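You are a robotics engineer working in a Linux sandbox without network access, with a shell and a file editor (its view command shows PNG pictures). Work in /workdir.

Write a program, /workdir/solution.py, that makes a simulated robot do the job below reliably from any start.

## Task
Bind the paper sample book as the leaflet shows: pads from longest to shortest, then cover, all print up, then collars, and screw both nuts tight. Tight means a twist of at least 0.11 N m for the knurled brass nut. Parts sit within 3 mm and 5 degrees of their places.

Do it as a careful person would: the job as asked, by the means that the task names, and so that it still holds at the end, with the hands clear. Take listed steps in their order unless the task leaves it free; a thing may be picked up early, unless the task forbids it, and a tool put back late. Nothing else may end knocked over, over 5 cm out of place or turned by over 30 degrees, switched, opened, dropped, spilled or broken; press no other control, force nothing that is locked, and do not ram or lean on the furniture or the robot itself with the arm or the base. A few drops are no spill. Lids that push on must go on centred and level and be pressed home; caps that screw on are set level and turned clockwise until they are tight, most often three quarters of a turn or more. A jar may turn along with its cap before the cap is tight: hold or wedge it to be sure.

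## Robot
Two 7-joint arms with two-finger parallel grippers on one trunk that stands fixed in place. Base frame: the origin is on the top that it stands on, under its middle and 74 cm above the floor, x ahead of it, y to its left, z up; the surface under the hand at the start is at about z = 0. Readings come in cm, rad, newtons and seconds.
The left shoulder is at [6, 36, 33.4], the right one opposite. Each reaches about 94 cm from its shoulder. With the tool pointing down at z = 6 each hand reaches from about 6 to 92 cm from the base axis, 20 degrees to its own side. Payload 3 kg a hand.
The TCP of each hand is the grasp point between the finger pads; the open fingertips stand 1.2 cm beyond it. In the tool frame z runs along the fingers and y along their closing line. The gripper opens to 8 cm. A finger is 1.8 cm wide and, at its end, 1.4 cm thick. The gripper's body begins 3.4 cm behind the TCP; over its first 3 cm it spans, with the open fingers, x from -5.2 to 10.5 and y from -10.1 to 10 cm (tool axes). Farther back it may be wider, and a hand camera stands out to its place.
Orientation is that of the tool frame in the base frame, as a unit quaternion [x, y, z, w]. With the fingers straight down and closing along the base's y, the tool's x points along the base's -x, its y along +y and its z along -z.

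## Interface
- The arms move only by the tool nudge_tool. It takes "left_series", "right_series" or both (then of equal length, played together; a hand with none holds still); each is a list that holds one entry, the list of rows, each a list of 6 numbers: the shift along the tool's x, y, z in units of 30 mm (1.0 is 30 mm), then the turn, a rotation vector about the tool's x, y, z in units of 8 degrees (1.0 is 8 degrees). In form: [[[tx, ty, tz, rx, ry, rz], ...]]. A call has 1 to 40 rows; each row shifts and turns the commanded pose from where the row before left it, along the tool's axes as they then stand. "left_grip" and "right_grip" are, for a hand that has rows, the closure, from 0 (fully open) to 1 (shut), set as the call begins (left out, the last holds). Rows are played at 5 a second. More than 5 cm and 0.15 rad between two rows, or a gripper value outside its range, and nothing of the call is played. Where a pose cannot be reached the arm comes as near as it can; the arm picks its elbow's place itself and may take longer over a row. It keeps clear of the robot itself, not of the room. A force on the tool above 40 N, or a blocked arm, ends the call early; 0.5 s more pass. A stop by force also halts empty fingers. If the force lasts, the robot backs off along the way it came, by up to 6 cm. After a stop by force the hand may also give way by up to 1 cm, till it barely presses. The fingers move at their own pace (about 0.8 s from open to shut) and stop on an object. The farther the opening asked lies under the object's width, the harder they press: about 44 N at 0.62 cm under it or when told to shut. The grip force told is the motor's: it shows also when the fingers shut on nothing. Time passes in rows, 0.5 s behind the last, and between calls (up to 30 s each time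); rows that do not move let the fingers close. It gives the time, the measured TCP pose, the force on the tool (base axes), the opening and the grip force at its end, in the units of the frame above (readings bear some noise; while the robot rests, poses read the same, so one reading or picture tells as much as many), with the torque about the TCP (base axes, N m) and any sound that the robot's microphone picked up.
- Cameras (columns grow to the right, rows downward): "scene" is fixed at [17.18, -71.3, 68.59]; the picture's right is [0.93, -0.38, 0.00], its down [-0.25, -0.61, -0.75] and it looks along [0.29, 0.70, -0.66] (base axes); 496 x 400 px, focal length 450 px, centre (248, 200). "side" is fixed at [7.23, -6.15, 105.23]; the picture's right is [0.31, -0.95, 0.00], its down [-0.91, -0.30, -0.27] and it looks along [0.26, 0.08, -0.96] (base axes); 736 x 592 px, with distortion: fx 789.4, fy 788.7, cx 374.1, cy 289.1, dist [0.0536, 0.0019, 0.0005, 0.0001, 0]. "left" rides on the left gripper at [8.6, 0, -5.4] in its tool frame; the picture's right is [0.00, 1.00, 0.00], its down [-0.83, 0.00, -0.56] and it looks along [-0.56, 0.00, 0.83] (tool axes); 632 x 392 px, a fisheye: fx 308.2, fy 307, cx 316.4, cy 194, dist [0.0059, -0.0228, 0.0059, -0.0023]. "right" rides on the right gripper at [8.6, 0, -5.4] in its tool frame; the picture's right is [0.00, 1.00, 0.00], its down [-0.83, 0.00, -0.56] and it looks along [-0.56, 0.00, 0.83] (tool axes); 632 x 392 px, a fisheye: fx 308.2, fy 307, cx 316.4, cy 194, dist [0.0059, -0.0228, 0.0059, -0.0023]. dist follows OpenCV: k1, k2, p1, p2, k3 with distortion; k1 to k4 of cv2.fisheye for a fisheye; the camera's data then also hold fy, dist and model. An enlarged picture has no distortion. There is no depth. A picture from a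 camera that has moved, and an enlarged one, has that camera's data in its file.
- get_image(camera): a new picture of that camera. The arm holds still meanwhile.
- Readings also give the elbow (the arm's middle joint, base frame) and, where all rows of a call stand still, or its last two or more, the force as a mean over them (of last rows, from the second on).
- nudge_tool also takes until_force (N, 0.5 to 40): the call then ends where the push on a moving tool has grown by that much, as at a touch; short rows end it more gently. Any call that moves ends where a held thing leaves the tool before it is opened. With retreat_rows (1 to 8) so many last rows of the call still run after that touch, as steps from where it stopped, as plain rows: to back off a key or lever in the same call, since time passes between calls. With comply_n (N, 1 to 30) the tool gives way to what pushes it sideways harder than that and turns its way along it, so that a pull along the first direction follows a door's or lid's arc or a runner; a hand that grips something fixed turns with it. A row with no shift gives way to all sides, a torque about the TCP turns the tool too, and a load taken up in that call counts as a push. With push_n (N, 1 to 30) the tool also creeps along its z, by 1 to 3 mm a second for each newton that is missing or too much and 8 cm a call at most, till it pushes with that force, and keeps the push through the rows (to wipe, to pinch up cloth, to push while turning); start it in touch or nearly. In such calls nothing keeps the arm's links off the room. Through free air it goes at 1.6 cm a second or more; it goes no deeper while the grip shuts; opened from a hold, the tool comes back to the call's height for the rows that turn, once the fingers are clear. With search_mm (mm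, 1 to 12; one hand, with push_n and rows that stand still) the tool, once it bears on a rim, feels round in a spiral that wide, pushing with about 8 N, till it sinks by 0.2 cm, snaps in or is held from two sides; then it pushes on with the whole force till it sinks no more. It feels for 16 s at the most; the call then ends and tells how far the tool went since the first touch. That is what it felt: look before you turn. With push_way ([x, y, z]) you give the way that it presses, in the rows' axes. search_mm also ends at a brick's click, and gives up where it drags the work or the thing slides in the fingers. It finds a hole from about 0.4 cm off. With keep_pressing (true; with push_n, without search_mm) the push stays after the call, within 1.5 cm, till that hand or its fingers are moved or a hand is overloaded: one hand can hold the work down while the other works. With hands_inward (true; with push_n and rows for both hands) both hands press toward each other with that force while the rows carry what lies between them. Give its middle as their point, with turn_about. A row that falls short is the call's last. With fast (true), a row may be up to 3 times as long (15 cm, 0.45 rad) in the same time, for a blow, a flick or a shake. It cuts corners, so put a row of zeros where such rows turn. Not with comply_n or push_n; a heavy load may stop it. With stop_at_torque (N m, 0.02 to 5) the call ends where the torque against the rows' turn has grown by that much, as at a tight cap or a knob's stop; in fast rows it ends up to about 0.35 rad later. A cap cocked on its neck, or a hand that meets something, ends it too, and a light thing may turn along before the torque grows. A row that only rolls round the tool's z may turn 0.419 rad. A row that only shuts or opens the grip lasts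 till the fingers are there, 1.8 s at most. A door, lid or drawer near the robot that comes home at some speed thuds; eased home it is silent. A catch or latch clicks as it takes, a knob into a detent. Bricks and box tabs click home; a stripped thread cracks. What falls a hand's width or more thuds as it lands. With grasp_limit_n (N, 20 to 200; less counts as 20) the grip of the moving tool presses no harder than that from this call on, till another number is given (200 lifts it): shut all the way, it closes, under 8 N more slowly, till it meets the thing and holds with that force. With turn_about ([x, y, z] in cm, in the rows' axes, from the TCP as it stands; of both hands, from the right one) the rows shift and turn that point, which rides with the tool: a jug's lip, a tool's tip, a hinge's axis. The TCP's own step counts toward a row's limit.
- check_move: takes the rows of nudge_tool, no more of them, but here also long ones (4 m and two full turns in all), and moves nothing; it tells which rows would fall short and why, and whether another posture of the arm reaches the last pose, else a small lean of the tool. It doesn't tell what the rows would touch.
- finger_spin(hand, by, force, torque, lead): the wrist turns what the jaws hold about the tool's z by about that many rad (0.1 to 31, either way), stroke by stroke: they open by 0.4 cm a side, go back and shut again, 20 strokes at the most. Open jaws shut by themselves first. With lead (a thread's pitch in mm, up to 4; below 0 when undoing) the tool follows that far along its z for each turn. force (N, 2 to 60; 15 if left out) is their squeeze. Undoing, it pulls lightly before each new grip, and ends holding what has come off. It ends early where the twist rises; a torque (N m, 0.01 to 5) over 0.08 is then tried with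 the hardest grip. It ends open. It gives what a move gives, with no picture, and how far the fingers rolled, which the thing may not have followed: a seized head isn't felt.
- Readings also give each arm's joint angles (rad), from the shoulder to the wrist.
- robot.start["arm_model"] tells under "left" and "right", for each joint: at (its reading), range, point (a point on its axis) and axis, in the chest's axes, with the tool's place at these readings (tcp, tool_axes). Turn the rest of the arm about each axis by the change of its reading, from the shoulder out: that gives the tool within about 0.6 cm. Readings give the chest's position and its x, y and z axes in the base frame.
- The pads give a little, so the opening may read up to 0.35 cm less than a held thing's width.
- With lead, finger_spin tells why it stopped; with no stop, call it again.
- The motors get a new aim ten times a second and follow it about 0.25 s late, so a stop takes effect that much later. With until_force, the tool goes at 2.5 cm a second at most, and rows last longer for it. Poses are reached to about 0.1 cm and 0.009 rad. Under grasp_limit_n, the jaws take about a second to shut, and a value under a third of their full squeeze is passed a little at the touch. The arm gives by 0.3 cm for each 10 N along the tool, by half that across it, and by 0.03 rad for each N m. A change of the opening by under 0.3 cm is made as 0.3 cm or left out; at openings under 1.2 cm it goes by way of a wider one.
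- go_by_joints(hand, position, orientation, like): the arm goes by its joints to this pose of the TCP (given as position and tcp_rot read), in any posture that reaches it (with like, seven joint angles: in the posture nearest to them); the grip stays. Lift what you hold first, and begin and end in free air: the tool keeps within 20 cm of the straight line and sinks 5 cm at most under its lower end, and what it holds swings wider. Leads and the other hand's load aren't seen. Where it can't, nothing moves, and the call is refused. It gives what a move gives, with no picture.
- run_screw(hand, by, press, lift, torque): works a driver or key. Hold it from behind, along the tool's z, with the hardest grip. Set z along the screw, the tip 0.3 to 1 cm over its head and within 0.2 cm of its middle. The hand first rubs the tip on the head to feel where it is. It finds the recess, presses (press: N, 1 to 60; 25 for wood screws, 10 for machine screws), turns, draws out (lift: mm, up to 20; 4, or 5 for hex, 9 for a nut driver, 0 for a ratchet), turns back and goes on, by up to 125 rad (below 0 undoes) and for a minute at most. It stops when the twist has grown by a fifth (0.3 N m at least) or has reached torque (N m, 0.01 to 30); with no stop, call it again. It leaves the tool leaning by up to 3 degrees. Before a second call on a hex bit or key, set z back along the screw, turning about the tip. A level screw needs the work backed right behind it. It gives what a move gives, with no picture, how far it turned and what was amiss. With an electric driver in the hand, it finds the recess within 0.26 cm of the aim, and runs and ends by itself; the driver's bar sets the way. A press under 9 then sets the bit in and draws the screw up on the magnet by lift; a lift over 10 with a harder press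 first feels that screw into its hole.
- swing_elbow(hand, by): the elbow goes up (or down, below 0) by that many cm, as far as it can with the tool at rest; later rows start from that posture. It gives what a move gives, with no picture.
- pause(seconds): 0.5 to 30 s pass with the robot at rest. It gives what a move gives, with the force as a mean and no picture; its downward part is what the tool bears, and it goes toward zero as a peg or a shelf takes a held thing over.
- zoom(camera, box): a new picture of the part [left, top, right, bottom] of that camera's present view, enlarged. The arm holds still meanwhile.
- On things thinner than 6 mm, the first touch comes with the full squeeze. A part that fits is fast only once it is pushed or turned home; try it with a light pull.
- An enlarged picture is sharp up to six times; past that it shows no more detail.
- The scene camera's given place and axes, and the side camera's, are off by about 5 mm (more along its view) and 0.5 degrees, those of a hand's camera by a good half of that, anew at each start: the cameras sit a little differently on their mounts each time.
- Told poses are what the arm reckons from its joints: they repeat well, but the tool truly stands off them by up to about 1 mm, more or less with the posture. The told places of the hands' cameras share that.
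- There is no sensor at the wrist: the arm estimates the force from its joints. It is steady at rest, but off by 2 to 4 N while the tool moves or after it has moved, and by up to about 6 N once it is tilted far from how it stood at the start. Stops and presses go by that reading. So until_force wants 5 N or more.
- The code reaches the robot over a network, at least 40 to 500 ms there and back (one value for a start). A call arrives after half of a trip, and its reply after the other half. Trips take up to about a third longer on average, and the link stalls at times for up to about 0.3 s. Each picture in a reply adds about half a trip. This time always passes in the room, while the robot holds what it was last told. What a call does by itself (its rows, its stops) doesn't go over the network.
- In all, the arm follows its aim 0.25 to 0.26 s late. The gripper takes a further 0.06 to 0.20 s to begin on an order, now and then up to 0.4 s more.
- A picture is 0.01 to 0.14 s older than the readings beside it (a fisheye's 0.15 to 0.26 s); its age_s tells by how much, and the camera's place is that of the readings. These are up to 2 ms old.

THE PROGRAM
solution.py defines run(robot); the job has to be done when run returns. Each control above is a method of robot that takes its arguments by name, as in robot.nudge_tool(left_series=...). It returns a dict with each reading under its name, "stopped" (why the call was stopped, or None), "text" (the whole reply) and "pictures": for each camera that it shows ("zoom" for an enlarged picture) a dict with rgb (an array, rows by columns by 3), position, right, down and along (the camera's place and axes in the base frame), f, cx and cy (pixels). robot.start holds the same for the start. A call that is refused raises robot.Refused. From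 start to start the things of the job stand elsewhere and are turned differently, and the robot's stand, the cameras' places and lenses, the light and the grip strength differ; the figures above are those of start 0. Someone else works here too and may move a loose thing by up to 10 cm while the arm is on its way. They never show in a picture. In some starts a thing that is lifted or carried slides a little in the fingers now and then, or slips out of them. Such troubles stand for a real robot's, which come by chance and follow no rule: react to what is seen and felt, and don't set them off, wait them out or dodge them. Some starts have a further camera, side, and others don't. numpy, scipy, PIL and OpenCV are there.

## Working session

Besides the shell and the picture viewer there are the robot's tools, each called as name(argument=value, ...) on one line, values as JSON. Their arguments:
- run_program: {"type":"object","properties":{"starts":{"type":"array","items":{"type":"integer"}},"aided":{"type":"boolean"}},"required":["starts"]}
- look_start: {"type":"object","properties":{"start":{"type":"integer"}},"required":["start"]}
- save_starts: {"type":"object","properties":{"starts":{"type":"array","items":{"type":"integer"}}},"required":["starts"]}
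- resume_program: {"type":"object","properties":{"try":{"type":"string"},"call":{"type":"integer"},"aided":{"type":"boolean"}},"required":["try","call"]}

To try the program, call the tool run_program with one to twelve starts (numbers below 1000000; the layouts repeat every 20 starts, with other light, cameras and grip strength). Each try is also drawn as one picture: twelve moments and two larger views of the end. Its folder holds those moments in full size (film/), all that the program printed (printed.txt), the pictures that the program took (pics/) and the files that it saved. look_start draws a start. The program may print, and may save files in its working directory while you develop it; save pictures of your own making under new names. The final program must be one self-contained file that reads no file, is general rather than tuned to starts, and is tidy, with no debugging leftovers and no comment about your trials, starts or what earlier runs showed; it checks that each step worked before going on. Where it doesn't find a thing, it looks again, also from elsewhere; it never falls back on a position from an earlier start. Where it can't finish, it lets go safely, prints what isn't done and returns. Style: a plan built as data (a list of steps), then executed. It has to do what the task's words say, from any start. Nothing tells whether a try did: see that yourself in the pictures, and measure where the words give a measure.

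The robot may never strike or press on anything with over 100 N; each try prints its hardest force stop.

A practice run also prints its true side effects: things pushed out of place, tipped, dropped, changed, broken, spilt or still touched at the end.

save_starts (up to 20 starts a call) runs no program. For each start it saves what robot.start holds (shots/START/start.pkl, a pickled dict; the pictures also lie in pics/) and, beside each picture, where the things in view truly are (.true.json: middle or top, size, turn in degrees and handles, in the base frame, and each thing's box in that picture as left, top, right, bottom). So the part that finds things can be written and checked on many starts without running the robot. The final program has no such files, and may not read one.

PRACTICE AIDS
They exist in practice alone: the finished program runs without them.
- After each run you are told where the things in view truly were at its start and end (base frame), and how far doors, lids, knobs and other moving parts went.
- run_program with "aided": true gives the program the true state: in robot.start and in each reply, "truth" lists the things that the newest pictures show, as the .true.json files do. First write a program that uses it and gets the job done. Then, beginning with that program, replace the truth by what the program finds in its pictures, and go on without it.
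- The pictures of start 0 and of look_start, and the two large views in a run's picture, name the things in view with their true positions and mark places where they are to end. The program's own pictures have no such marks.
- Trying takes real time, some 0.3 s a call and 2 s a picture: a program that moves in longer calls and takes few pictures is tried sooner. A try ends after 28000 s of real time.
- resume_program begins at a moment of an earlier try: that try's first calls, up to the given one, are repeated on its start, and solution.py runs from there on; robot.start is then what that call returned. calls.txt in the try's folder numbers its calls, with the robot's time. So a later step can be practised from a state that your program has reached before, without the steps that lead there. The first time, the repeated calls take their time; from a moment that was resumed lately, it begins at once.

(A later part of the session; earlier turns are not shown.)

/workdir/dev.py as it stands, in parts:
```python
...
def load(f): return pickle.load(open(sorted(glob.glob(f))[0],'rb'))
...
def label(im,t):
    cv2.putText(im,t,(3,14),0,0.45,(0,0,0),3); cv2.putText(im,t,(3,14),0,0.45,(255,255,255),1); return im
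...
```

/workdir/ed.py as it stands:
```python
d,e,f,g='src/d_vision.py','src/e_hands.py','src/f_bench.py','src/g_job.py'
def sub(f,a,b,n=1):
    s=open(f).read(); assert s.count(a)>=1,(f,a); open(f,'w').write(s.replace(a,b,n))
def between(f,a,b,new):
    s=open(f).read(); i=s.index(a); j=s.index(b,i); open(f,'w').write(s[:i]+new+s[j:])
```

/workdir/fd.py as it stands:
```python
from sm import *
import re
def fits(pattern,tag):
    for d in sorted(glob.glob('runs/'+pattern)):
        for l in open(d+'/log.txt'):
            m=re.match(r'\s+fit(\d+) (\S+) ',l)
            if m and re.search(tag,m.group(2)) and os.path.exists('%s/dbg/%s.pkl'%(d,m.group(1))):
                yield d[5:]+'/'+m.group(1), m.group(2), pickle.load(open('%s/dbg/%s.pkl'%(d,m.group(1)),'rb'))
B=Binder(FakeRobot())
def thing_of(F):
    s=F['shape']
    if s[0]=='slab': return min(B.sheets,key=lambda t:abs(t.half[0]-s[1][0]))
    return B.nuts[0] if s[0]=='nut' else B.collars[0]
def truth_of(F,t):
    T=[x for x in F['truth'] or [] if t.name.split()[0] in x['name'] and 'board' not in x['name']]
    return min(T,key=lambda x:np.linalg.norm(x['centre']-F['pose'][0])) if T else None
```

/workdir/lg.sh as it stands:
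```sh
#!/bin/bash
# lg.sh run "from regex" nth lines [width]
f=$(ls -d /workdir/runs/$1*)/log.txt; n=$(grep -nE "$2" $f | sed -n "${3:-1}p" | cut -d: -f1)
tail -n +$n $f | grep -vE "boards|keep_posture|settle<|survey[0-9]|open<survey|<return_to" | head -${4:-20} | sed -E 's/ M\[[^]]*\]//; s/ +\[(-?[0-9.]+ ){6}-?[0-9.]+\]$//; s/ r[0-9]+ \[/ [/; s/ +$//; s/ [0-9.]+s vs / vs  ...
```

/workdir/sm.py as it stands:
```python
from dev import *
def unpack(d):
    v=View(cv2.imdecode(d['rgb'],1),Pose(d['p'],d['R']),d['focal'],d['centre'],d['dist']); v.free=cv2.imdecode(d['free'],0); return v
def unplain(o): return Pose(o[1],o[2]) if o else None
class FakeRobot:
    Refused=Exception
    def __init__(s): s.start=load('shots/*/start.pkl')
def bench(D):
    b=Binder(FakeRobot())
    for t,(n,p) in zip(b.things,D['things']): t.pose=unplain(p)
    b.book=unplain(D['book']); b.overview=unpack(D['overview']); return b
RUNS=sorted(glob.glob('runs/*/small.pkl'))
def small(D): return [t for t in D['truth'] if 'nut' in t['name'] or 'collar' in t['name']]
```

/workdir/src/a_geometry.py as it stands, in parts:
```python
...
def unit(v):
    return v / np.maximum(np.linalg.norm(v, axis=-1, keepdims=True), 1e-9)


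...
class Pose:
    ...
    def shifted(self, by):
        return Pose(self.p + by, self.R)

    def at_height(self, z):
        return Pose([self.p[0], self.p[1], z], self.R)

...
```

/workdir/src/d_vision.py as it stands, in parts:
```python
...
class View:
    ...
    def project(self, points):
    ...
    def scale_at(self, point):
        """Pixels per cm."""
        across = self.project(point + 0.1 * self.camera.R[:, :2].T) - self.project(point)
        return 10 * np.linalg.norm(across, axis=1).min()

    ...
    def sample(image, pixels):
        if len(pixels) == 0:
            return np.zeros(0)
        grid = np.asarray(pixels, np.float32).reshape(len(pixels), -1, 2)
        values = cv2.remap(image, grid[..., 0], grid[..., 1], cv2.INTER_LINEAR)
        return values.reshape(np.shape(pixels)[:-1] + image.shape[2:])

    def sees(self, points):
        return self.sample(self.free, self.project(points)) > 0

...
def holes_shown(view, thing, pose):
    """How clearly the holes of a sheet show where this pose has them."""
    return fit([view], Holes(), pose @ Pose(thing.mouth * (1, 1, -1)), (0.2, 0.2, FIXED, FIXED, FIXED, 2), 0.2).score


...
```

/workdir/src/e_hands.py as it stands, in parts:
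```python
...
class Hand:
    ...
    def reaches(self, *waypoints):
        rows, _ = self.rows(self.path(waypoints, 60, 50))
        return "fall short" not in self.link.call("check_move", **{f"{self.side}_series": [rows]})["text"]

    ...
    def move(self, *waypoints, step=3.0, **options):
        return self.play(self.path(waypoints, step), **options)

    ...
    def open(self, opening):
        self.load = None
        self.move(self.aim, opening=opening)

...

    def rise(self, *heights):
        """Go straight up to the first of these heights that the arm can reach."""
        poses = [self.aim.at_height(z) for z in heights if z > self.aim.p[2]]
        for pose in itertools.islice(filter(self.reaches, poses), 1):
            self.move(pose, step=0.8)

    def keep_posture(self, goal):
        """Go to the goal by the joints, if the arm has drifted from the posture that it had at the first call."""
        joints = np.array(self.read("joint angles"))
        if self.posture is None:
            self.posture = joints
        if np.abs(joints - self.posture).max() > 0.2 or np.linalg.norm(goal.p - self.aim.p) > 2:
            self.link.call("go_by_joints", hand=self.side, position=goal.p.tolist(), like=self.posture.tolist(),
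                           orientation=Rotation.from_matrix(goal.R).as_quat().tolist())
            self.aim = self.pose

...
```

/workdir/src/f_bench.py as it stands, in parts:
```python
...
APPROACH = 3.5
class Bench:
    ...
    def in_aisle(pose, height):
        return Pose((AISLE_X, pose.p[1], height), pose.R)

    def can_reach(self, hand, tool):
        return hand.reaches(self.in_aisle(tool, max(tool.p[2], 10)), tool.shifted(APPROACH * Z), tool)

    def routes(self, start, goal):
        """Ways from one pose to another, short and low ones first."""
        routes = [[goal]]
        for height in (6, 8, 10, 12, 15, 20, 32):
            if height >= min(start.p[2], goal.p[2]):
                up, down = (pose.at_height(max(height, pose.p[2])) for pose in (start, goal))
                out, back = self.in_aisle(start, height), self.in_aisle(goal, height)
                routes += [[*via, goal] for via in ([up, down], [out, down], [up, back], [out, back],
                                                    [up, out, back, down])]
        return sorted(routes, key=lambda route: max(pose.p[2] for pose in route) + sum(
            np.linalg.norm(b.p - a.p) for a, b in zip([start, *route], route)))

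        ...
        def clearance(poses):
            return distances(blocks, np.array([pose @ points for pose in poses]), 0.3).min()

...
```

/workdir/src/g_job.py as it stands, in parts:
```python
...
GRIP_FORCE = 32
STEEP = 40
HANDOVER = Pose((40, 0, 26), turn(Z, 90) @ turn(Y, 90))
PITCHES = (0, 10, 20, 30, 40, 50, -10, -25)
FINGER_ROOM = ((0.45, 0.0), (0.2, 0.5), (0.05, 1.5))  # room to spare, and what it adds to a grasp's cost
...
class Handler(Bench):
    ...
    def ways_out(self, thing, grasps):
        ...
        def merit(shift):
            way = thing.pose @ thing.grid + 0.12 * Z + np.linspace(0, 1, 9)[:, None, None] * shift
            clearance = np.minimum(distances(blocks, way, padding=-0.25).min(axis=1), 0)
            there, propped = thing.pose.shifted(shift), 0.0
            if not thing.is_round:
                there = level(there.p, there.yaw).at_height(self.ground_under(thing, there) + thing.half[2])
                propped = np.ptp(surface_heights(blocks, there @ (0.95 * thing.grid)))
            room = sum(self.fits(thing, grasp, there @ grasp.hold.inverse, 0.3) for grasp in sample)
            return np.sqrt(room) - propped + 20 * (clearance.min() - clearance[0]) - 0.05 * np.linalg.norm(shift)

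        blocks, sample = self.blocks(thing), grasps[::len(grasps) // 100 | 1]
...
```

```bash
cd /workdir && sed -n 288,312p src/g_job.py; for d in runs/044_start* runs/045_start*; do echo $d; grep -E "grasp .* (green|red|orange) pad|grasp .* right" $d/log.txt | cut -c1-140 | head -8; n=$(grep -n "STEP 3" $d/log.txt | cut -d: -f1); tail -n +$n $d/log.txt | grep -E "travel<pick_up" | head -1 | sed -E 's/ F\[.*M\[[^]]*\]//' | cut -c1-150;  done
```

```text
    def rearrange(self, thing, grasps):
        """Move a thing that lies awkwardly to where the left hand can take it as it needs to."""
        hands = ((self.left, self.right), (self.right, self.left))
        for means, (hand, other) in itertools.product((self.carry_aside, self.push_clear), hands):
            self.park(other)
            if means(hand, thing, grasps):
                return
        raise Setback(f"neither hand can get at the {thing.name}")

    def clear_hands(self):
        """Put down whatever is held, and raise both hands out of the way."""
        for hand in (self.left, self.right):
            if not hand.load and hand.read("gripper_force") > 5:
                hand.open(min(1.3 * hand.opening, FULL_OPENING))
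            hand.rise(14, 11, 8)
            if hand.load:
                self.put_down(hand)


# ----------------------------------------------------------------------------------- binding

SIGHTING_OFFSETS = ((2.4, 0), (3.4, 0), (4.5, 0), (5.5, 0), (0, 6.8), (0, -6.8), (-2.5, 6.8), (-2.5, -6.8))
ENTRY_DEPTH = 0.9
STROKE = 50
NUT_CLEAR, NUT_LIGHT_GRIP, NUT_HARD_GRIP = 2.3, 1.5, 0.0
runs/044_start102
  grasp 0.6s left green pad ('cost 0.17', '[0.54 0.00 0.58]', 'pitch 10', '[0.17 0.00 -0.98]', 7.0)
  grasp 0.5s left orange pad ('cost 0.17', '[0.54 0.00 0.58]', 'pitch 10', '[0.17 0.00 -0.98]', 7.0)
  grasp 0.5s left red pad ('cost 1.27', '[-0.69 0.00 0.67]', 'pitch 50', '[0.77 0.00 -0.64]', 7.0)
  #137 l travel<pick_up<add_sheet t191.5 r330 [23.56 -26.01 6.08] y-90 p10 o7.03/0    [0.78 0.88 0.62 1.64 -0.62 1.02 0.09]
runs/044_start111
  grasp 11.7s left green pad None
  grasp 11.4s left green pad ('cost 0.90', '[1.64 0.00 0.72]', 'pitch 40', '[0.64 0.00 -0.77]', 7.0)
  grasp 0.6s left green pad ('cost 0.17', '[0.54 0.00 0.58]', 'pitch 10', '[0.17 0.00 -0.98]', 7.0)
  grasp 0.8s left orange pad ('cost 0.28', '[0.70 0.00 0.44]', 'pitch -0', '[0.00 0.00 -1.00]', 7.0)
  grasp 0.5s left red pad ('cost 1.24', '[0.01 0.00 0.67]', 'pitch 50', '[0.77 0.00 -0.64]', 7.0)
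  #218 l travel<pick_up<carry_aside t225.8 r369 [23.86 -29.86 6.21] y91 p40 o6.99/0    [0.74 0.93 0.75 1.93 0.81 -0.35 1.76]
runs/044_start113
  grasp 0.8s left green pad ('cost 0.17', '[0.54 0.00 0.58]', 'pitch 10', '[0.17 0.00 -0.98]', 7.0)
  grasp 0.9s left orange pad ('cost 0.17', '[0.54 0.00 0.58]', 'pitch 10', '[0.17 0.00 -0.98]', 7.0)
  grasp 1.3s left red pad ('cost 1.27', '[-0.69 0.00 0.67]', 'pitch 50', '[0.77 0.00 -0.64]', 7.0)
  #144 l travel<pick_up<add_sheet t242.5 r358 [23.32 -25.67 5.94] y-90 p10 o6.95/0    [0.82 0.84 0.57 1.66 -0.57 0.99 0.06]
runs/044_start115
  grasp 1.9s left green pad ('cost 0.42', '[0.70 0.00 0.44]', 'pitch 0', '[0.00 0.00 -1.00]', 7.0)
  grasp 0.5s left orange pad ('cost 0.17', '[0.54 0.00 0.58]', 'pitch 10', '[0.17 0.00 -0.98]', 7.0)
  grasp 0.5s left red pad ('cost 1.27', '[-0.69 0.00 0.67]', 'pitch 50', '[0.77 0.00 -0.64]', 7.0)
  grasp 0.7s left red pad ('cost 1.74', '[-2.09 0.00 0.67]', 'pitch 50', '[0.77 0.00 -0.64]', 7.0)
  #122 l travel<pick_up<add_sheet t175.6 r300 [23.99 -27.29 5.65] y-89 p0 o6.99/0    [0.69 0.89 0.68 1.72 -0.73 0.82 0.17]
runs/044_start116
  grasp 15.3s left green pad None
  grasp 13.8s left green pad ('cost 0.90', '[1.64 0.00 0.72]', 'pitch 40', '[0.64 0.00 -0.77]', 7.0)
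  grasp 0.8s left green pad ('cost 0.17', '[0.54 0.00 0.58]', 'pitch 10', '[0.17 0.00 -0.98]', 7.0)
  grasp 1.1s left orange pad ('cost 0.28', '[0.70 0.00 0.44]', 'pitch -0', '[0.00 0.00 -1.00]', 7.0)
  grasp 0.8s left red pad ('cost 1.24', '[0.01 0.00 0.67]', 'pitch 50', '[0.77 0.00 -0.64]', 7.0)
  #174 l travel<pick_up<carry_aside t225.5 r345 [23.37 -29.93 5.93] y90 p40 o6.98/0    [0.74 0.94 0.76 1.93 0.83 -0.36 1.72]
runs/044_start119
  grasp 16.2s left green pad None
  grasp 38.8s left green pad ('cost 2.06', '[5.74 0.00 0.72]', 'pitch 30', '[0.50 0.00 -0.87]', 7.0)
  grasp 1.1s left green pad ('cost 0.40', '[1.24 0.00 0.58]', 'pitch 10', '[0.17 0.00 -0.98]', 7.0)
  grasp 3.8s left orange pad ('cost 0.53', '[0.86 -0.00 0.58]', 'pitch -10', '[-0.17 0.00 -0.98]', 7.0)
  grasp 0.9s left red pad ('cost 1.02', '[-0.58 0.00 0.72]', 'pitch 40', '[0.64 0.00 -0.77]', 7.0)
  #201 l travel<pick_up<carry_aside t256.8 r368 [23.75 -27.63 6.10] y90 p30 o6.97/0    [1.16 0.70 0.26 1.97 0.95 -0.05 1.92]
runs/045_start80
  grasp 0.4s left green pad ('cost 0.17', '[0.54 0.00 0.58]', 'pitch 10', '[0.17 0.00 -0.98]', 7.0)
  grasp 6.5s right yellow pad None
  grasp 0.4s left orange pad ('cost 0.17', '[0.54 0.00 0.58]', 'pitch 10', '[0.17 0.00 -0.98]', 7.0)
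  grasp 0.4s left red pad ('cost 1.27', '[-0.69 0.00 0.67]', 'pitch 50', '[0.77 0.00 -0.64]', 7.0)
  grasp 0.9s left red pad None
  grasp 4.3s left red pad None
  grasp 4.1s right red pad None
  grasp 1.0s left red pad None
  #173 l travel<pick_up<add_sheet t249.5 r321 [23.59 -25.94 5.92] y-90 p10 o6.96/0    [0.79 0.87 0.61 1.64 -0.62 1.01 0.08]
runs/045_start81
  grasp 2.3s left green pad ('cost 0.42', '[0.70 0.00 0.44]', 'pitch -0', '[0.00 0.00 -1.00]', 7.0)
  grasp 8.1s right yellow pad None
  grasp 5.0s right yellow pad None
  grasp 5.6s right yellow pad None
  grasp 5.5s right yellow pad None
  grasp 4.8s right yellow pad None
  grasp 4.9s right yellow pad None
  grasp 0.8s left orange pad ('cost 0.17', '[0.54 0.00 0.58]', 'pitch 10', '[0.17 0.00 -0.98]', 7.0)
  #157 l travel<pick_up<add_sheet t284.9 r340 [24.15 -27.44 5.80] y-89 p0 o6.99/0    [0.83 0.81 0.51 1.73 -0.54 0.74 0.06]
runs/045_start85
  grasp 12.5s left green pad None
  grasp 6.7s left green pad ('cost 0.65', '[1.51 0.00 0.72]', 'pitch 30', '[0.50 0.00 -0.87]', 7.0)
  grasp 9.5s left green pad ('cost 0.90', '[1.64 0.00 0.72]', 'pitch 40', '[0.64 0.00 -0.77]', 7.0)
  grasp 12.7s left green pad None
  grasp 13.6s left green pad ('cost 1.70', '[5.13 0.00 0.58]', 'pitch 10', '[0.17 0.00 -0.98]', 7.0)
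  #178 l travel<pick_up<carry_aside t238.3 r323 [23.77 -29.86 6.07] y90 p30 o7.02/0    [1.20 0.74 0.20 1.92 0.82 -0.02 2.07]
runs/045_start87
  grasp 0.8s left green pad ('cost 0.17', '[0.54 0.00 0.58]', 'pitch 10', '[0.17 0.00 -0.98]', 7.0)
  grasp 0.5s left orange pad ('cost 0.17', '[0.54 0.00 0.58]', 'pitch 10', '[0.17 0.00 -0.98]', 7.0)
  grasp 1.0s left orange pad None
  grasp 4.6s left orange pad None
  grasp 4.1s right orange pad None
  grasp 1.0s left orange pad None
  grasp 4.4s left orange pad None
  grasp 4.6s right orange pad None
  #148 l travel<pick_up<add_sheet t243.7 r316 [23.78 -26.07 5.99] y-90 p10 o6.98/0    [0.75 0.90 0.67 1.63 -0.67 1.04 0.11]
runs/045_start88
  grasp 1.0s left green pad ('cost 0.17', '[0.54 0.00 0.58]', 'pitch 10', '[0.17 0.00 -0.98]', 7.0)
  grasp 0.7s left orange pad ('cost 0.17', '[0.54 0.00 0.58]', 'pitch 10', '[0.17 0.00 -0.98]', 7.0)
  grasp 1.0s left orange pad ('cost 0.95', '[-0.58 0.00 0.72]', 'pitch 6', '[0.64 0.00 -0.77]', 7.0)
  grasp 2.3s left orange pad ('cost 0.51', '[0.54 0.00 0.82]', 'pitch 11', '[0.17 0.00 -0.98]', 7.0)
  grasp 1.5s left orange pad ('cost 2.08', '[-1.40 -0.00 1.22]', 'pitch 0', '[0.00 0.00 -1.00]', 7.0)
  grasp 0.8s left red pad ('cost 1.27', '[-0.69 0.00 0.67]', 'pitch 50', '[0.77 0.00 -0.64]', 7.0)
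  grasp 1.1s left red pad None
  grasp 4.4s left red pad None
  #188 l travel<pick_up<add_sheet t336.6 r379 [23.79 -25.99 5.87] y-90 p10 o7.02/0    [0.77 0.89 0.64 1.63 -0.64 1.02 0.10]
runs/045_start89
  grasp 0.7s left green pad ('cost 0.17', '[0.54 0.00 0.58]', 'pitch 10', '[0.17 0.00 -0.98]', 7.0)
  grasp 4.3s right yellow pad None
  grasp 0.7s left orange pad ('cost 0.17', '[0.54 0.00 0.58]', 'pitch 10', '[0.17 0.00 -0.98]', 7.0)
  grasp 1.0s left orange pad ('cost 1.22', '[-0.86 0.00 1.02]', 'pitch 31', '[0.17 0.00 -0.98]', 7.0)
  grasp 1.6s left orange pad ('cost 1.58', '[0.70 0.00 1.22]', 'pitch -0', '[0.00 0.00 -1.00]', 7.0)
  grasp 1.7s left orange pad ('cost 1.90', '[-0.86 0.00 1.36]', 'pitch 10', '[0.17 0.00 -0.98]', 7.0)
  grasp 3.5s left orange pad ('cost 2.08', '[-1.40 -0.00 1.22]', 'pitch 0', '[0.00 0.00 -1.00]', 7.0)
  grasp 0.7s left orange pad ('cost 0.17', '[0.54 0.00 0.58]', 'pitch 10', '[0.17 0.00 -0.98]', 7.0)
  #143 l travel<pick_up<add_sheet t260.7 r317 [23.55 -25.96 5.92] y-90 p10 o7.01/0    [0.82 0.86 0.57 1.64 -0.58 1.00 0.06]
```

```bash
cd /workdir && python3 - <<'E'
from ed import *
between(e,"    def rise(","    def keep_posture(",'''    def rise(self, *heights):
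        """Go up to the first of these heights that the arm can reach; aslant, if the robot's body is in the way."""
        poses = [self.aim.at_height(z) for z in heights if z > self.aim.p[2]]
        for pose in itertools.islice(filter(self.reaches, poses), 1):
            try:
                self.move(pose, step=0.8)
            except Setback:
                self.move(self.aim.shifted(0.6 * X + Z), pose.shifted(2 * X), step=0.8)

''')
between(f,"    def can_reach(","    def routes(",'''    def can_reach(self, hand, tool):
        """Whether the hand can come down to this pose, with a centimetre to spare toward the other arm's base."""
        further = tool.shifted(unit(np.append(hand.shoulder * (1, -1) - tool.p[:2], 0)))
        return hand.reaches(self.in_aisle(tool, max(tool.p[2], 10)), further.shifted(APPROACH * Z), further, tool)

''')
sub(g,'''        hands = ((self.left, self.right), (self.right, self.left))
''','''        hands = [(self.left, self.right), (self.right, self.left)]
        if thing.pose.p[1] < FAR_RIGHT:
            hands.reverse()
''')
sub(g,"STEEP = 40\n","STEEP = 40\nFAR_RIGHT = -20\n")
E
./lg.sh 045_start80 "TESTDROP yellow" 1 70 170 | grep -vE "can_reach|travel<stand_over" | head -50
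```

```text
!! TESTDROP yellow pad posts [28.31 11.84 8.85]
#218 l open<add_sheet<action t311.4 [28.31 12.38 9.43] y-90 p10 o7.02/0 F[2 -1 -2]
!! SETBACK the yellow pad slipped out of the fingers
#220 l rise<clear_hands t313.3 [28.33 12.29 14.08] y-90 p10 o7.02/0 F[0 -1 -3]
fit059 match_posts<find_book<survey s0.76 [29.58 10.77 7.51] y89.4 T0.0 0.1s
fit061 match_sheet<match_sheet<find_sheet s0.28 [31.07 11.95 7.36] y73.8 T35.5 vs yellow [1.57 0.75 2.26] y-85 T62
fit062 sheet<find_sheet<add_sheet<action s0.28 [31.07 11.95 7.36] y73.8 T35.5 vs yellow [1.57 0.75 2.26] y-85 T62
holes 0.15 print True alone 0.28
fit063 match_sheet<match_sheet<find_sheet s0.24 [30.44 10.37 4.51] y98.2 T45.2 vs yellow [0.94 -0.83 -0.59] y-85 T62
fit064 sheet<find_sheet<add_sheet<action s0.26 [30.32 10.49 4.79] y-82.3 T46.0 vs yellow [0.82 -0.71 -0.31] y-85 T62
holes 0.23 print True alone 0.45
fit065 sheet<find_sheet<add_sheet<action s0.71 [29.46 11.10 4.99] y95.4 T62.2 vs yellow [-0.04 -0.10 -0.11] y-85 T62
holes 0.90 print False alone 0.89
fit066 refine<find_sheet<add_sheet s0.71 [29.46 11.10 4.99] y95.4 T62.2 vs yellow [-0.04 -0.10 -0.11] y-85 T62
refined yellow pad 0.71 [29.46 11.10 4.99] y95.4 T62.2
grasp 0.8s left yellow pad None
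grasp 5.6s left yellow pad None
grasp 6.5s right yellow pad None
ways_out 5.2s ['[-2.0 -0.2]', '[12.9 1.2]', '[-12.9 -1.2]', '[1.2 -12.9]', '[-1.0 -0.1]']
#241 l travel<push_clear<rearrange t366.7 [28.53 21.08 9.36] y5 p-0 o0.26/0 F[1 0 -1]
#242 l feel<push_clear<rearrange t373.3 [28.60 21.12 5.91] y5 p-0 o0.26/0 F[1 -2 -1]
#243 l feel<push_clear<rearrange t381.9 [29.67 9.24 5.79] y5 p-0 o0.26/0 F[1 0 -1]
#244 l feel<push_clear<rearrange t383.7 [29.88 7.43 5.82] y5 p-0 o0.26/0 F[2 -0 0]
#245 l push_clear<rearrange<add_sheet t385.2 [29.75 8.01 9.34] y5 p-0 o0.26/0 F[0 -1 -1]
fit067 match_posts<find_book<survey s0.75 [29.46 10.78 7.51] y89.6 T0.0 0.2s
fit069 sheet<find_sheet<add_sheet<action s0.93 [30.17 2.72 2.77] y120.4 T0.3 vs yellow [-0.03 0.02 -0.03] y-60 T0
holes 0.99 print True alone 0.93
fit070 sheet<find_sheet<add_sheet<action s0.82 [30.14 2.70 2.84] y120.4 T0.5 vs yellow [-0.06 0.00 0.04] y-60 T0
holes 0.68 print False alone 0.80
fit071 refine<find_sheet<add_sheet s0.82 [30.14 2.70 2.84] y120.4 T0.5 vs yellow [-0.06 0.00 0.04] y-60 T0
refined yellow pad 0.82 [30.15 2.71 2.81] y120.2 T0.0
grasp 0.6s left yellow pad ('cost 1.56', '[0.54 0.00 1.36]', 'pitch 10', '[0.17 0.00 -0.98]', 7.0)
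#260 l travel<pick_up<add_sheet t400.7 [29.81 3.19 7.68] y-60 p10 o7.00/0 F[2 1 -0]
fit072 refine<last_look<pick_up s0.91 [30.15 2.72 2.77] y120.3 T0.3 vs yellow [-0.05 0.02 -0.03] y-60 T0
refined yellow pad 0.91 [30.15 2.72 2.81] y120.3 T0.0
#264 l feel<take<pick_up t406.2 [29.80 3.17 3.85] y-59 p10 o7.00/0 F[0 -0 0]
#265 l take<pick_up<add_sheet t407.0 [29.77 3.26 4.17] y-59 p10 o7.00/0 F[0 -0 -2]
#266 l close<grip<take t408.7 [29.78 3.24 4.19] y-59 p10 o5.48/22 F[0 -0 -2]
#267 l lift<pick_up<add_sheet t410.9 [29.76 3.22 10.12] y-59 p10 o5.48/22 F[0 -1 -2]
fit073 check_load<turn_over<add_sheet s0.90 [30.11 2.63 8.68] y120.5 T0.3 vs yellow [0.01 0.03 -0.02] y-59 T0
hold [-0.92 -0.00 1.31] mouth [-2.58 2.73 0.89]
#270 l travel<turn_over<add_sheet t414.9 [39.99 1.48 25.35] y-90 p-80 o5.48/22 F[1 -3 2]
#272 r travel<turn_over<add_sheet t419.7 [39.93 -8.92 23.82] y90 p-90 o7.00/0 F[-1 -2 0]
#273 l swing<turn_over<add_sheet t423.2 [39.31 1.49 25.98] y-140 p-0 o5.48/22 F[3 -2 4]
#274 r swing<turn_over<add_sheet t426.8 [42.02 -8.86 25.87] y-153 p0 o7.00/0 F[-2 -0 -2]
#275 r turn_over<add_sheet<action t429.6 [41.97 -0.73 25.92] y90 p-0 o7.00/0 F[-1 -3 -1]
#276 r close<grip<turn_over t431.3 [41.99 -0.74 26.00] y45 p-0 o5.52/22 F[-2 -2 2]
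#277 l open<turn_over<add_sheet t432.3 [39.30 1.49 26.06] y116 p0 o7.00/0 F[1 -1 3]
#278 l turn_over<add_sheet<action t434.1 [39.32 9.51 25.96] y107 p0 o7.00/0 F[2 -4 2]
#279 l swing<turn_over<add_sheet t437.7 [39.96 9.49 25.32] y-90 p-80 o7.00/0 F[2 -2 3]
```

```bash
cd /workdir && ./lg.sh 045_start81 "TESTDROP yellow" 1 400 170 | grep -E "SETBACK|refined|grasp|ways_out|feel<push|STEP" | head -70
```

```text
!! SETBACK the yellow pad slipped out of the fingers
refined yellow pad 0.62 [37.23 5.21 1.52] y94.7 T12.7
grasp 1.0s left yellow pad None
grasp 5.6s left yellow pad ('cost 3.06', '[-3.51 0.00 1.36]', 'pitch 10', '[0.17 0.00 -0.98]', 6.3)
refined yellow pad 0.90 [37.20 5.32 1.22] y94.4 T13.7
grasp 5.3s left yellow pad None
grasp 8.1s right yellow pad None
ways_out 4.4s ['[1.0 -13.0]', '[0.8 -10.0]', '[-1.0 -0.1]', '[-0.3 4.5]', '[-0.1 1.0]']
#228 l feel<push_clear<rearrange t425.8 [36.71 14.88 2.90] y5 p-0 o0.27/0 F[1 -0 0]
#229 l feel<push_clear<rearrange t434.7 [37.57 3.06 2.97] y5 p-0 o0.27/0 F[0 2 -0]
#230 l feel<push_clear<rearrange t436.8 [37.73 1.23 3.00] y5 p-0 o0.27/0 F[0 3 0]
refined yellow pad 0.65 [36.70 4.74 0.60] y88.7 T0.0
grasp 1.0s left yellow pad None
grasp 6.2s left yellow pad None
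grasp 5.0s right yellow pad None
ways_out 4.1s ['[0.0 1.0]', '[-0.0 -1.0]', '[-1.0 0.0]', '[0.0 2.0]', '[-0.0 -2.0]']
#250 l feel<push_clear<rearrange t491.3 [36.41 -5.16 1.71] y179 p0 o0.34/0 F[1 0 2]
#251 l feel<push_clear<rearrange t493.4 [36.36 -3.45 1.71] y179 p0 o0.34/0 F[1 -1 -1]
refined yellow pad 0.78 [36.74 5.84 0.60] y88.5 T0.0
grasp 1.1s left yellow pad None
grasp 5.6s left yellow pad None
grasp 5.6s right yellow pad None
ways_out 4.6s ['[0.0 1.0]', '[-0.0 -1.0]', '[-1.0 0.0]', '[0.1 2.0]', '[-0.1 -2.0]']
#271 l feel<push_clear<rearrange t548.1 [36.73 -3.57 1.83] y89 p-0 o0.29/0 F[2 1 0]
#272 l feel<push_clear<rearrange t550.2 [36.73 -1.96 1.84] y89 p0 o0.29/0 F[1 0 -1]
refined yellow pad 0.60 [36.74 6.53 0.60] y88.7 T0.0
grasp 0.9s left yellow pad None
grasp 5.0s left yellow pad None
grasp 5.5s right yellow pad None
ways_out 4.9s ['[0.0 1.0]', '[-0.0 -1.0]', '[-1.0 0.0]', '[0.0 2.0]', '[-0.0 -2.0]']
#292 l feel<push_clear<rearrange t602.9 [36.80 -2.93 1.92] y89 p0 o0.38/0 F[2 2 1]
#293 l feel<push_clear<rearrange t605.0 [36.86 -1.25 1.90] y89 p1 o0.38/0 F[2 -1 -0]
refined yellow pad 0.64 [36.64 7.31 0.60] y89.0 T0.0
grasp 0.9s left yellow pad None
grasp 4.7s left yellow pad None
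grasp 4.8s right yellow pad None
ways_out 4.0s ['[0.0 1.0]', '[-0.0 -1.0]', '[-1.0 0.0]', '[0.0 2.0]', '[-0.0 -2.0]']
#313 l feel<push_clear<rearrange t656.6 [36.14 -1.91 1.71] y89 p0 o0.38/0 F[0 1 1]
#314 l feel<push_clear<rearrange t658.7 [36.11 -0.24 1.77] y89 p0 o0.38/0 F[1 -2 -1]
refined yellow pad 0.73 [36.73 8.32 0.60] y88.6 T0.0
grasp 1.1s left yellow pad None
grasp 5.4s left yellow pad None
grasp 4.9s right yellow pad None
ways_out 4.4s ['[0.0 1.0]', '[-0.0 -1.0]', '[-1.0 0.0]', '[0.0 2.0]', '[-0.0 -2.0]']
#334 l feel<push_clear<rearrange t711.8 [36.60 -1.07 1.70] y89 p0 o0.33/0 F[1 0 -0]
#335 l feel<push_clear<rearrange t714.0 [36.63 0.63 1.75] y89 p0 o0.33/0 F[-0 -2 -1]
!! SETBACK the yellow pad cannot be taken the right way round
refined yellow pad 0.61 [36.68 9.16 0.60] y88.7 T0.0
grasp 1.1s left yellow pad None
grasp 9.2s left yellow pad ('cost 3.98', '[7.01 0.00 1.45]', 'pitch 20', '[0.34 0.00 -0.94]', 7.0)
refined yellow pad 0.86 [36.69 9.28 0.60] y88.7 T0.0
refined yellow pad 0.61 [32.42 28.75 2.15] y90.8 T1.5
grasp 1.0s left yellow pad ('cost 0.38', '[-0.31 0.00 0.67]', 'pitch 20', '[0.34 0.00 -0.94]', 7.0)
refined yellow pad 0.82 [32.41 28.96 1.90] y90.8 T0.0
refined yellow pad 0.74 [29.52 4.35 2.74] y89.8 T0.0
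== STEP 5 put on the orange pad calls 410 clock 846 real 848
refined orange pad 0.88 [50.02 -27.98 1.90] y90.4 T0.0
grasp 0.8s left orange pad ('cost 0.17', '[0.54 0.00 0.58]', 'pitch 10', '[0.17 0.00 -0.98]', 7.0)
refined orange pad 0.78 [49.76 -27.83 1.90] y90.5 T0.0
!! SETBACK the orange pad slipped out of the fingers
refined orange pad 0.72 [29.34 13.07 5.48] y88.6 T50.8
grasp 1.1s left orange pad ('cost 1.17', '[0.01 0.00 0.67]', 'pitch -1', '[0.77 0.00 -0.64]', 7.0)
refined orange pad 0.83 [29.34 13.10 5.47] y89.3 T50.0
refined orange pad 0.58 [29.52 5.00 3.42] y90.0 T0.0
== STEP 6 put on the red pad calls 512 clock 974 real 991
refined red pad 0.85 [23.64 29.96 1.90] y89.5 T0.0
grasp 0.7s left red pad ('cost 1.27', '[-0.69 0.00 0.67]', 'pitch 50', '[0.77 0.00 -0.64]', 7.0)
refined red pad 0.78 [23.44 29.92 1.90] y89.5 T0.0
refined red pad 0.65 [29.51 5.69 4.04] y90.3 T0.0
== STEP 7 put on the pink pad calls 545 clock 1031 real 1046
```

```bash
cd /workdir && python3 - <<'E'
from ed import *
sub(g,'''            return np.sqrt(room) - propped + 20 * (clearance.min() - clearance[0]) - 0.05 * np.linalg.norm(shift)
''','''            gain = np.sqrt(room) + (-0.05 if room else 0.02) * np.linalg.norm(shift)
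            return gain - propped + 20 * (clearance.min() - clearance[0])
''')
E
./lg.sh 045_start80 "#279 l" 1 22 200; ./lg.sh 045_start81 "TESTDROP cover" 1 200 170 | grep -E "TESTD|SETBACK|refined|grasp|ways_out|feel<|STEP|close<|fit" | head -50
```

```text
#279 l swing<turn_over<add_sheet t437.7 [39.96 9.49 25.32] y-90 p-80 o7.00/0 F[2 -2 3]
#280 r swing<turn_over<add_sheet t441.3 [39.88 -0.71 23.84] y90 p-90 o5.52/22 F[-0 -1 -1]
#286 r travel<put_down<turn_over t454.1 [29.36 -0.07 7.02] y90 p-0 o5.52/22 F[1 -0 2]
#287 r put_down<turn_over<add_sheet t455.3 [29.42 -0.10 4.67] y90 p-0 o5.52/22 F[-0 -1 2]
#288 r feel<put_down<turn_over t457.9 [29.45 -0.05 3.67] y90 p-0 o5.52/22 F[-0 -0 6]
#289 r open<put_down<turn_over t458.9 [29.47 -0.05 3.58] y90 p-0 o6.92/0 F[0 -0 3]
#290 r put_down<turn_over<add_sheet t460.5 [29.44 -0.08 7.04] y90 p-0 o6.92/0 F[-1 -1 0]
fit074 match_posts<find_book<survey s0.76 [29.45 10.73 7.51] y89.7 T0.0 0.1s
fit076 sheet<find_sheet<add_sheet<action s0.88 [29.30 1.94 2.80] y89.2 T0.4 vs yellow [-0.00 -0.06 -0.00] y-91 T180
holes 0.98 print False alone 0.88
#302 l travel<stand_over<find_sheet t478.9 [33.39 1.94 17.65] y-0 p0 o1.52/0 F[-0 -1 -2]
fit077 sheet<find_sheet<add_sheet<action s0.80 [29.30 1.94 2.79] y89.2 T0.3 vs yellow [0.00 -0.06 -0.01] y-91 T180
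holes 0.49 print False alone 0.73
fit078 refine<find_sheet<add_sheet s0.80 [29.30 1.94 2.79] y89.2 T0.3 vs yellow [0.00 -0.06 -0.01] y-91 T180
refined yellow pad 0.79 [29.30 1.95 2.81] y89.1 T0.0
grasp 1.4s left yellow pad ('cost 1.60', '[-0.16 0.00 1.36]', 'pitch 10', '[0.17 0.00 -0.98]', 7.0)
#307 l travel<pick_up<add_sheet t483.5 [29.32 1.83 7.50] y-91 p10 o7.00/0 F[2 -1 1]
fit079 refine<last_look<pick_up s0.84 [29.32 1.99 2.82] y89.1 T0.6 vs yellow [0.02 -0.01 0.02] y-91 T180
refined yellow pad 0.84 [29.33 1.99 2.81] y89.1 T0.0
#312 l feel<take<pick_up t489.4 [29.32 1.78 4.18] y-91 p10 o7.00/0 F[-1 -1 -2]
#313 l close<grip<take t490.9 [29.33 1.78 4.18] y-91 p10 o5.48/22 F[-1 -1 -2]
#314 l lift<pick_up<add_sheet t493.1 [29.33 1.76 10.12] y-91 p10 o5.48/22 F[0 -1 -2]
!! TESTDROP cover side [32.93 11.24 8.63]
!! SETBACK the cover slipped out of the fingers
fit181 match_posts<find_book<survey s0.81 [29.65 10.79 7.44] y90.3 T0.0 0.0s
fit183 match_sheet<match_sheet<find_sheet s0.35 [36.90 10.06 1.40] y98.4 T20.6 vs front cover [0.60 -0.44 0.90] y-91 T180
fit184 sheet<find_sheet<add_sheet<action s0.49 [37.75 10.52 -0.10] y92.7 T22.6 vs front cover [1.45 0.02 -0.60] y-91 T180
fit185 match_sheet<match_sheet<find_sheet s0.43 [36.42 10.46 0.55] y88.7 T0.9 vs front cover [0.12 -0.04 0.05] y-91 T180
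fit186 sheet<find_sheet<add_sheet<action s0.44 [36.43 10.47 0.43] y88.7 T2.4 vs front cover [0.13 -0.03 -0.07] y-91 T180
fit187 match_sheet<match_sheet<find_sheet s0.50 [36.41 10.49 0.44] y89.4 T2.5 vs front cover [0.11 -0.01 -0.06] y-91 T180
fit188 sheet<find_sheet<add_sheet<action s0.50 [36.41 10.49 0.44] y89.4 T2.5 vs front cover [0.11 -0.01 -0.06] y-91 T180
!! SETBACK the cover is not to be seen
fit189 match_posts<find_book<survey s0.82 [29.66 10.78 7.44] y90.3 T0.0 0.1s
fit191 match_sheet<match_sheet<find_sheet s0.36 [34.57 9.47 4.12] y88.9 T14.5 vs front cover [-1.73 -1.03 3.62] y-91 T180
fit192 sheet<find_sheet<add_sheet<action s0.37 [35.56 9.73 3.21] y94.2 T15.2 vs front cover [-0.74 -0.77 2.71] y-91 T180
fit193 match_sheet<match_sheet<find_sheet s0.38 [36.41 10.62 0.97] y88.8 T10.8 vs front cover [0.11 0.12 0.47] y-91 T180
fit194 sheet<find_sheet<add_sheet<action s0.51 [36.42 10.47 0.51] y88.6 T2.2 vs front cover [0.12 -0.03 0.01] y-91 T180
fit195 refine<find_sheet<add_sheet s0.51 [36.42 10.47 0.49] y88.6 T2.6 vs front cover [0.12 -0.03 -0.01] y-91 T180
refined cover 0.49 [36.43 10.44 0.45] y89.2 T0.0
grasp 1.0s left cover None
grasp 2.7s left cover None
grasp 2.7s right cover None
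ways_out 4.5s ['[0.0 3.0]', '[-1.0 0.0]', '[1.0 -0.0]', '[0.0 1.0]', '[-0.0 -1.0]']
#749 l feel<push_clear<rearrange t1450.0 [36.54 4.05 1.63] y179 p0 o0.29/0 F[0 -0 1]
#750 l feel<push_clear<rearrange t1453.6 [36.57 7.78 1.67] y179 p0 o0.29/0 F[1 -2 1]
fit196 match_posts<find_book<survey s0.79 [29.68 10.77 7.44] y90.2 T0.0 0.1s
fit198 sheet<find_sheet<add_sheet<action s0.64 [36.69 13.55 0.37] y89.0 T0.5 vs front cover [0.29 -0.05 -0.13] y-91 T180
fit199 match_sheet<match_sheet<find_sheet s0.58 [36.55 13.56 0.34] y89.4 T1.0 vs front cover [0.15 -0.04 -0.16] y-91 T180
fit200 sheet<find_sheet<add_sheet<action s0.58 [36.55 13.56 0.34] y89.4 T1.0 vs front cover [0.15 -0.04 -0.16] y-91 T180
fit201 refine<find_sheet<add_sheet s0.58 [36.55 13.56 0.34] y89.4 T1.0 vs front cover [0.15 -0.04 -0.16] y-91 T180
refined cover 0.56 [36.55 13.56 0.45] y89.2 T0.0
grasp 1.0s left cover None
grasp 3.6s left cover ('cost 1.23', '[3.20 -0.00 0.98]', 'pitch 0', '[0.00 0.00 -1.00]', 7.0)
fit202 refine<last_look<pick_up s0.70 [36.46 13.53 0.39] y89.0 T0.3 vs front cover [0.06 -0.07 -0.11] y-91 T180
refined cover 0.70 [36.46 13.56 0.45] y88.9 T0.0
#771 l feel<take<pick_up t1492.1 [36.52 16.75 1.24] y-91 p-0 o7.03/0 F[2 -1 1] STOP stopped in row 17 (left hand): the force on the tool changed by as much as was asked; 
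#772 l feel<take<pick_up t1493.8 [36.52 16.76 1.24] y-91 p-0 o7.02/0 F[2 -1 -0] STOP stopped in row 3 (left hand): the force on the tool changed by as much as was asked; 
#774 l close<grip<take t1497.0 [36.50 16.76 1.25] y-91 p-0 o5.54/27 F[1 -1 -1]
fit203 check_load<carry_aside<rearrange s0.71 [36.44 13.56 3.92] y89.5 T0.3 vs front cover [0.04 -0.04 -0.08] y-91 T180
#781 l feel<put_down<carry_aside t1508.2 [29.52 8.81 6.72] y-90 p1 o5.54/27 F[1 0 2] STOP stopped in row 9 (left hand): the force on the tool changed by as much as was as
#782 l feel<put_down<carry_aside t1509.8 [29.52 8.87 6.70] y-90 p0 o5.54/27 F[0 -0 2] STOP stopped in row 2 (left hand): the force on the tool changed by as much as was a
fit204 match_posts<find_book<survey s0.81 [29.70 10.76 7.44] y90.2 T0.0 0.0s
fit206 sheet<find_sheet<add_sheet<action s0.66 [29.70 5.62 5.55] y89.9 T1.0 vs front cover [0.20 -0.08 -0.05] y-90 T180
fit207 match_sheet<match_sheet<find_sheet s0.56 [29.56 5.61 5.73] y89.7 T2.0 vs front cover [0.06 -0.09 0.13] y-90 T180
fit208 sheet<find_sheet<add_sheet<action s0.56 [29.56 5.61 5.74] y89.7 T1.9 vs front cover [0.06 -0.09 0.14] y-90 T180
fit209 sheet<find_sheet<add_sheet<action s0.68 [29.54 5.65 5.56] y90.3 T0.4 vs front cover [0.04 -0.05 -0.04] y-90 T180
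fit210 refine<find_sheet<add_sheet s0.68 [29.54 5.65 5.56] y90.3 T0.4 vs front cover [0.04 -0.05 -0.04] y-90 T180
refined cover 0.68 [29.54 5.65 5.59] y90.3 T0.0
grasp 2.5s left cover None
grasp 6.9s left cover ('cost 2.91', '[-3.36 0.00 1.39]', 'pitch 10', '[0.17 0.00 -0.98]', 7.0)
fit211 refine<last_look<pick_up s0.76 [29.52 5.67 5.48] y90.2 T0.8 vs front cover [0.02 -0.03 -0.12] y-90 T180
refined cover 0.75 [29.52 5.67 5.59] y90.2 T0.0
```

```bash
cd /workdir && cat > t64.py <<'E'
from fd import *
rows=[]
for n,tag,F in itertools.chain(*[fits(p,'^sheet<') for p in ('04[0-5]_start*','03[6-9]_start*')]):
    t=thing_of(F); T=truth_of(F,t)
    if T is None or np.linalg.norm(T['centre']-F['pose'][0])>0.6 or F['score']<0.5: continue
    v=unpack(F['views'][0]); pose=Pose(*F['pose'])
    zone=pose@list(itertools.product(np.linspace(0.4,3,40)-t.half[0],np.linspace(-2,2,40),t.half[2:]))
    s=np.linalg.norm(v.sample(v.edge_field,v.project(zone)),axis=1)
    rows.append((n,t.name.split()[0],T['tilt']>90,np.sqrt(np.percentile(s,95))/v.faint,np.sqrt(np.percentile(s,95)),v.faint,len(F['views']),v.sees(zone).mean(),v.scale_at(zone.mean(0)),holes_shown(v,t,pose),T['tilt']))
pickle.dump(rows,open('/tmp/print.pkl','wb'))
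for name in 'purple blue green yellow orange red pink white cover'.split():
    for down in (False,True):
        R=sorted([r for r in rows if r[1]==name and r[2]==down and r[9]>0.42],key=lambda r:r[3]*(-1 if down else 1))
        print(name,'down' if down else 'up',len(R),' '.join('%.1f(%s v%d see%.1f)'%(r[3],r[0][:3]+r[0][9:],r[6],r[7]) for r in R[:4]),'median %.1f'%np.median([r[3] for r in R] or [0]))
E
python3 t64.py
```

```text
purple up 34 4.2(04580/018 v2 see1.0) 4.4(04589/018 v2 see1.0) 4.7(04391/039 v2 see1.0) 4.9(04189/020 v2 see1.0) median 11.1
purple down 4 2.2(04391/027 v2 see1.0) 0.6(04391/025 v1 see1.0) 0.6(04391/018 v1 see1.0) 0.3(04391/019 v2 see1.0) median 0.6
blue up 22 5.1(04588/036 v2 see1.0) 5.3(04580/036 v2 see1.0) 5.7(04189/036 v2 see1.0) 7.3(04581/030 v2 see1.0) median 12.3
blue down 0  median 0.0
green up 107 4.7(04189/243 v2 see1.0) 4.8(04189/228 v2 see1.0) 4.8(04189/153 v2 see1.0) 4.8(04189/253 v2 see1.0) median 8.8
green down 0  median 0.0
yellow up 29 0.6(04391/109 v1 see1.0) 2.0(04580/084 v2 see1.0) 2.1(04580/098 v2 see1.0) 2.1(04580/070 v2 see1.0) median 9.0
yellow down 24 3.1(04581/094 v2 see1.0) 2.7(04581/056 v2 see1.0) 2.6(04581/072 v2 see1.0) 2.4(04581/087 v2 see1.0) median 0.9
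orange up 26 1.6(04589/083 v2 see1.0) 1.8(04589/098 v2 see1.0) 2.1(04587/074 v2 see1.0) 2.3(04587/080 v2 see1.0) median 8.1
orange down 5 1.0(04589/091 v2 see1.0) 1.0(04589/104 v1 see1.0) 1.0(04589/090 v1 see1.0) 0.8(04588/085 v1 see1.0) median 1.0
red up 42 5.5(04580/138 v2 see1.0) 5.9(04181/106 v2 see1.0) 6.1(04589/143 v2 see1.0) 6.6(04588/105 v2 see1.0) median 12.2
red down 4 1.3(04589/135 v1 see1.0) 1.1(04589/136 v2 see1.0) 1.0(04589/129 v2 see1.0) 0.8(04589/127 v1 see1.0) median 1.0
pink up 18 2.2(04587/114 v2 see1.0) 2.3(04587/129 v2 see1.0) 2.4(04587/143 v2 see1.0) 12.5(04391/198 v1 see1.0) median 15.3
pink down 4 0.4(04587/135 v1 see1.0) 0.2(04587/121 v1 see1.0) 0.2(04587/136 v2 see1.0) 0.1(04587/122 v2 see1.0) median 0.2
white up 19 2.4(04580/183 v2 see1.0) 3.1(04581/152 v2 see1.0) 3.3(04580/188 v2 see1.0) 3.4(04581/161 v2 see1.0) median 18.2
white down 0  median 0.0
cover up 21 5.2(04581/232 v2 see1.0) 5.6(04588/160 v2 see1.0) 5.8(04589/182 v2 see1.0) 6.0(04588/165 v2 see1.0) median 18.0
cover down 7 3.3(04581/198 v1 see1.0) 0.9(04581/200 v2 see1.0) 0.6(04581/214 v1 see1.0) 0.6(04581/206 v1 see1.0) median 0.6
```

```bash
cd /workdir && cat > t65.py <<'E'
from fd import *
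rows=pickle.load(open('/tmp/print.pkl','rb'))
up=sorted([r for r in rows if not r[2] and r[9]>0.42],key=lambda r:r[3])[:14]; dn=sorted([r for r in rows if r[2] and r[9]>0.42],key=lambda r:-r[3])[:10]
ims=[]
for r in up+dn:
    run,n=r[0].split('/'); F=pickle.load(open('runs/%s/dbg/%s.pkl'%(run,n),'rb')); t=thing_of(F); v=unpack(F['views'][0]); pose=Pose(*F['pose'])
    u,w=np.meshgrid(np.linspace(3.3,-3.3,200),np.linspace(4.5,-0.5,150))
    P=pose@np.stack([w-t.half[0],u,0*u+t.half[2]],-1).reshape(-1,3)
    im=v.sample(v.rgb,v.project(P).reshape(150,200,2))[...,::-1].copy()
    ims.append(label(im,'%s %.1f v%d f%.3f s%.0f'%('DN' if r[2] else 'up',r[3],r[6],r[5],r[8])))
cv2.imwrite('o.png',np.vstack([np.hstack(ims[i:i+6]) for i in range(0,24,6)]))
E
python3 t65.py
```

```text
(no output)
```

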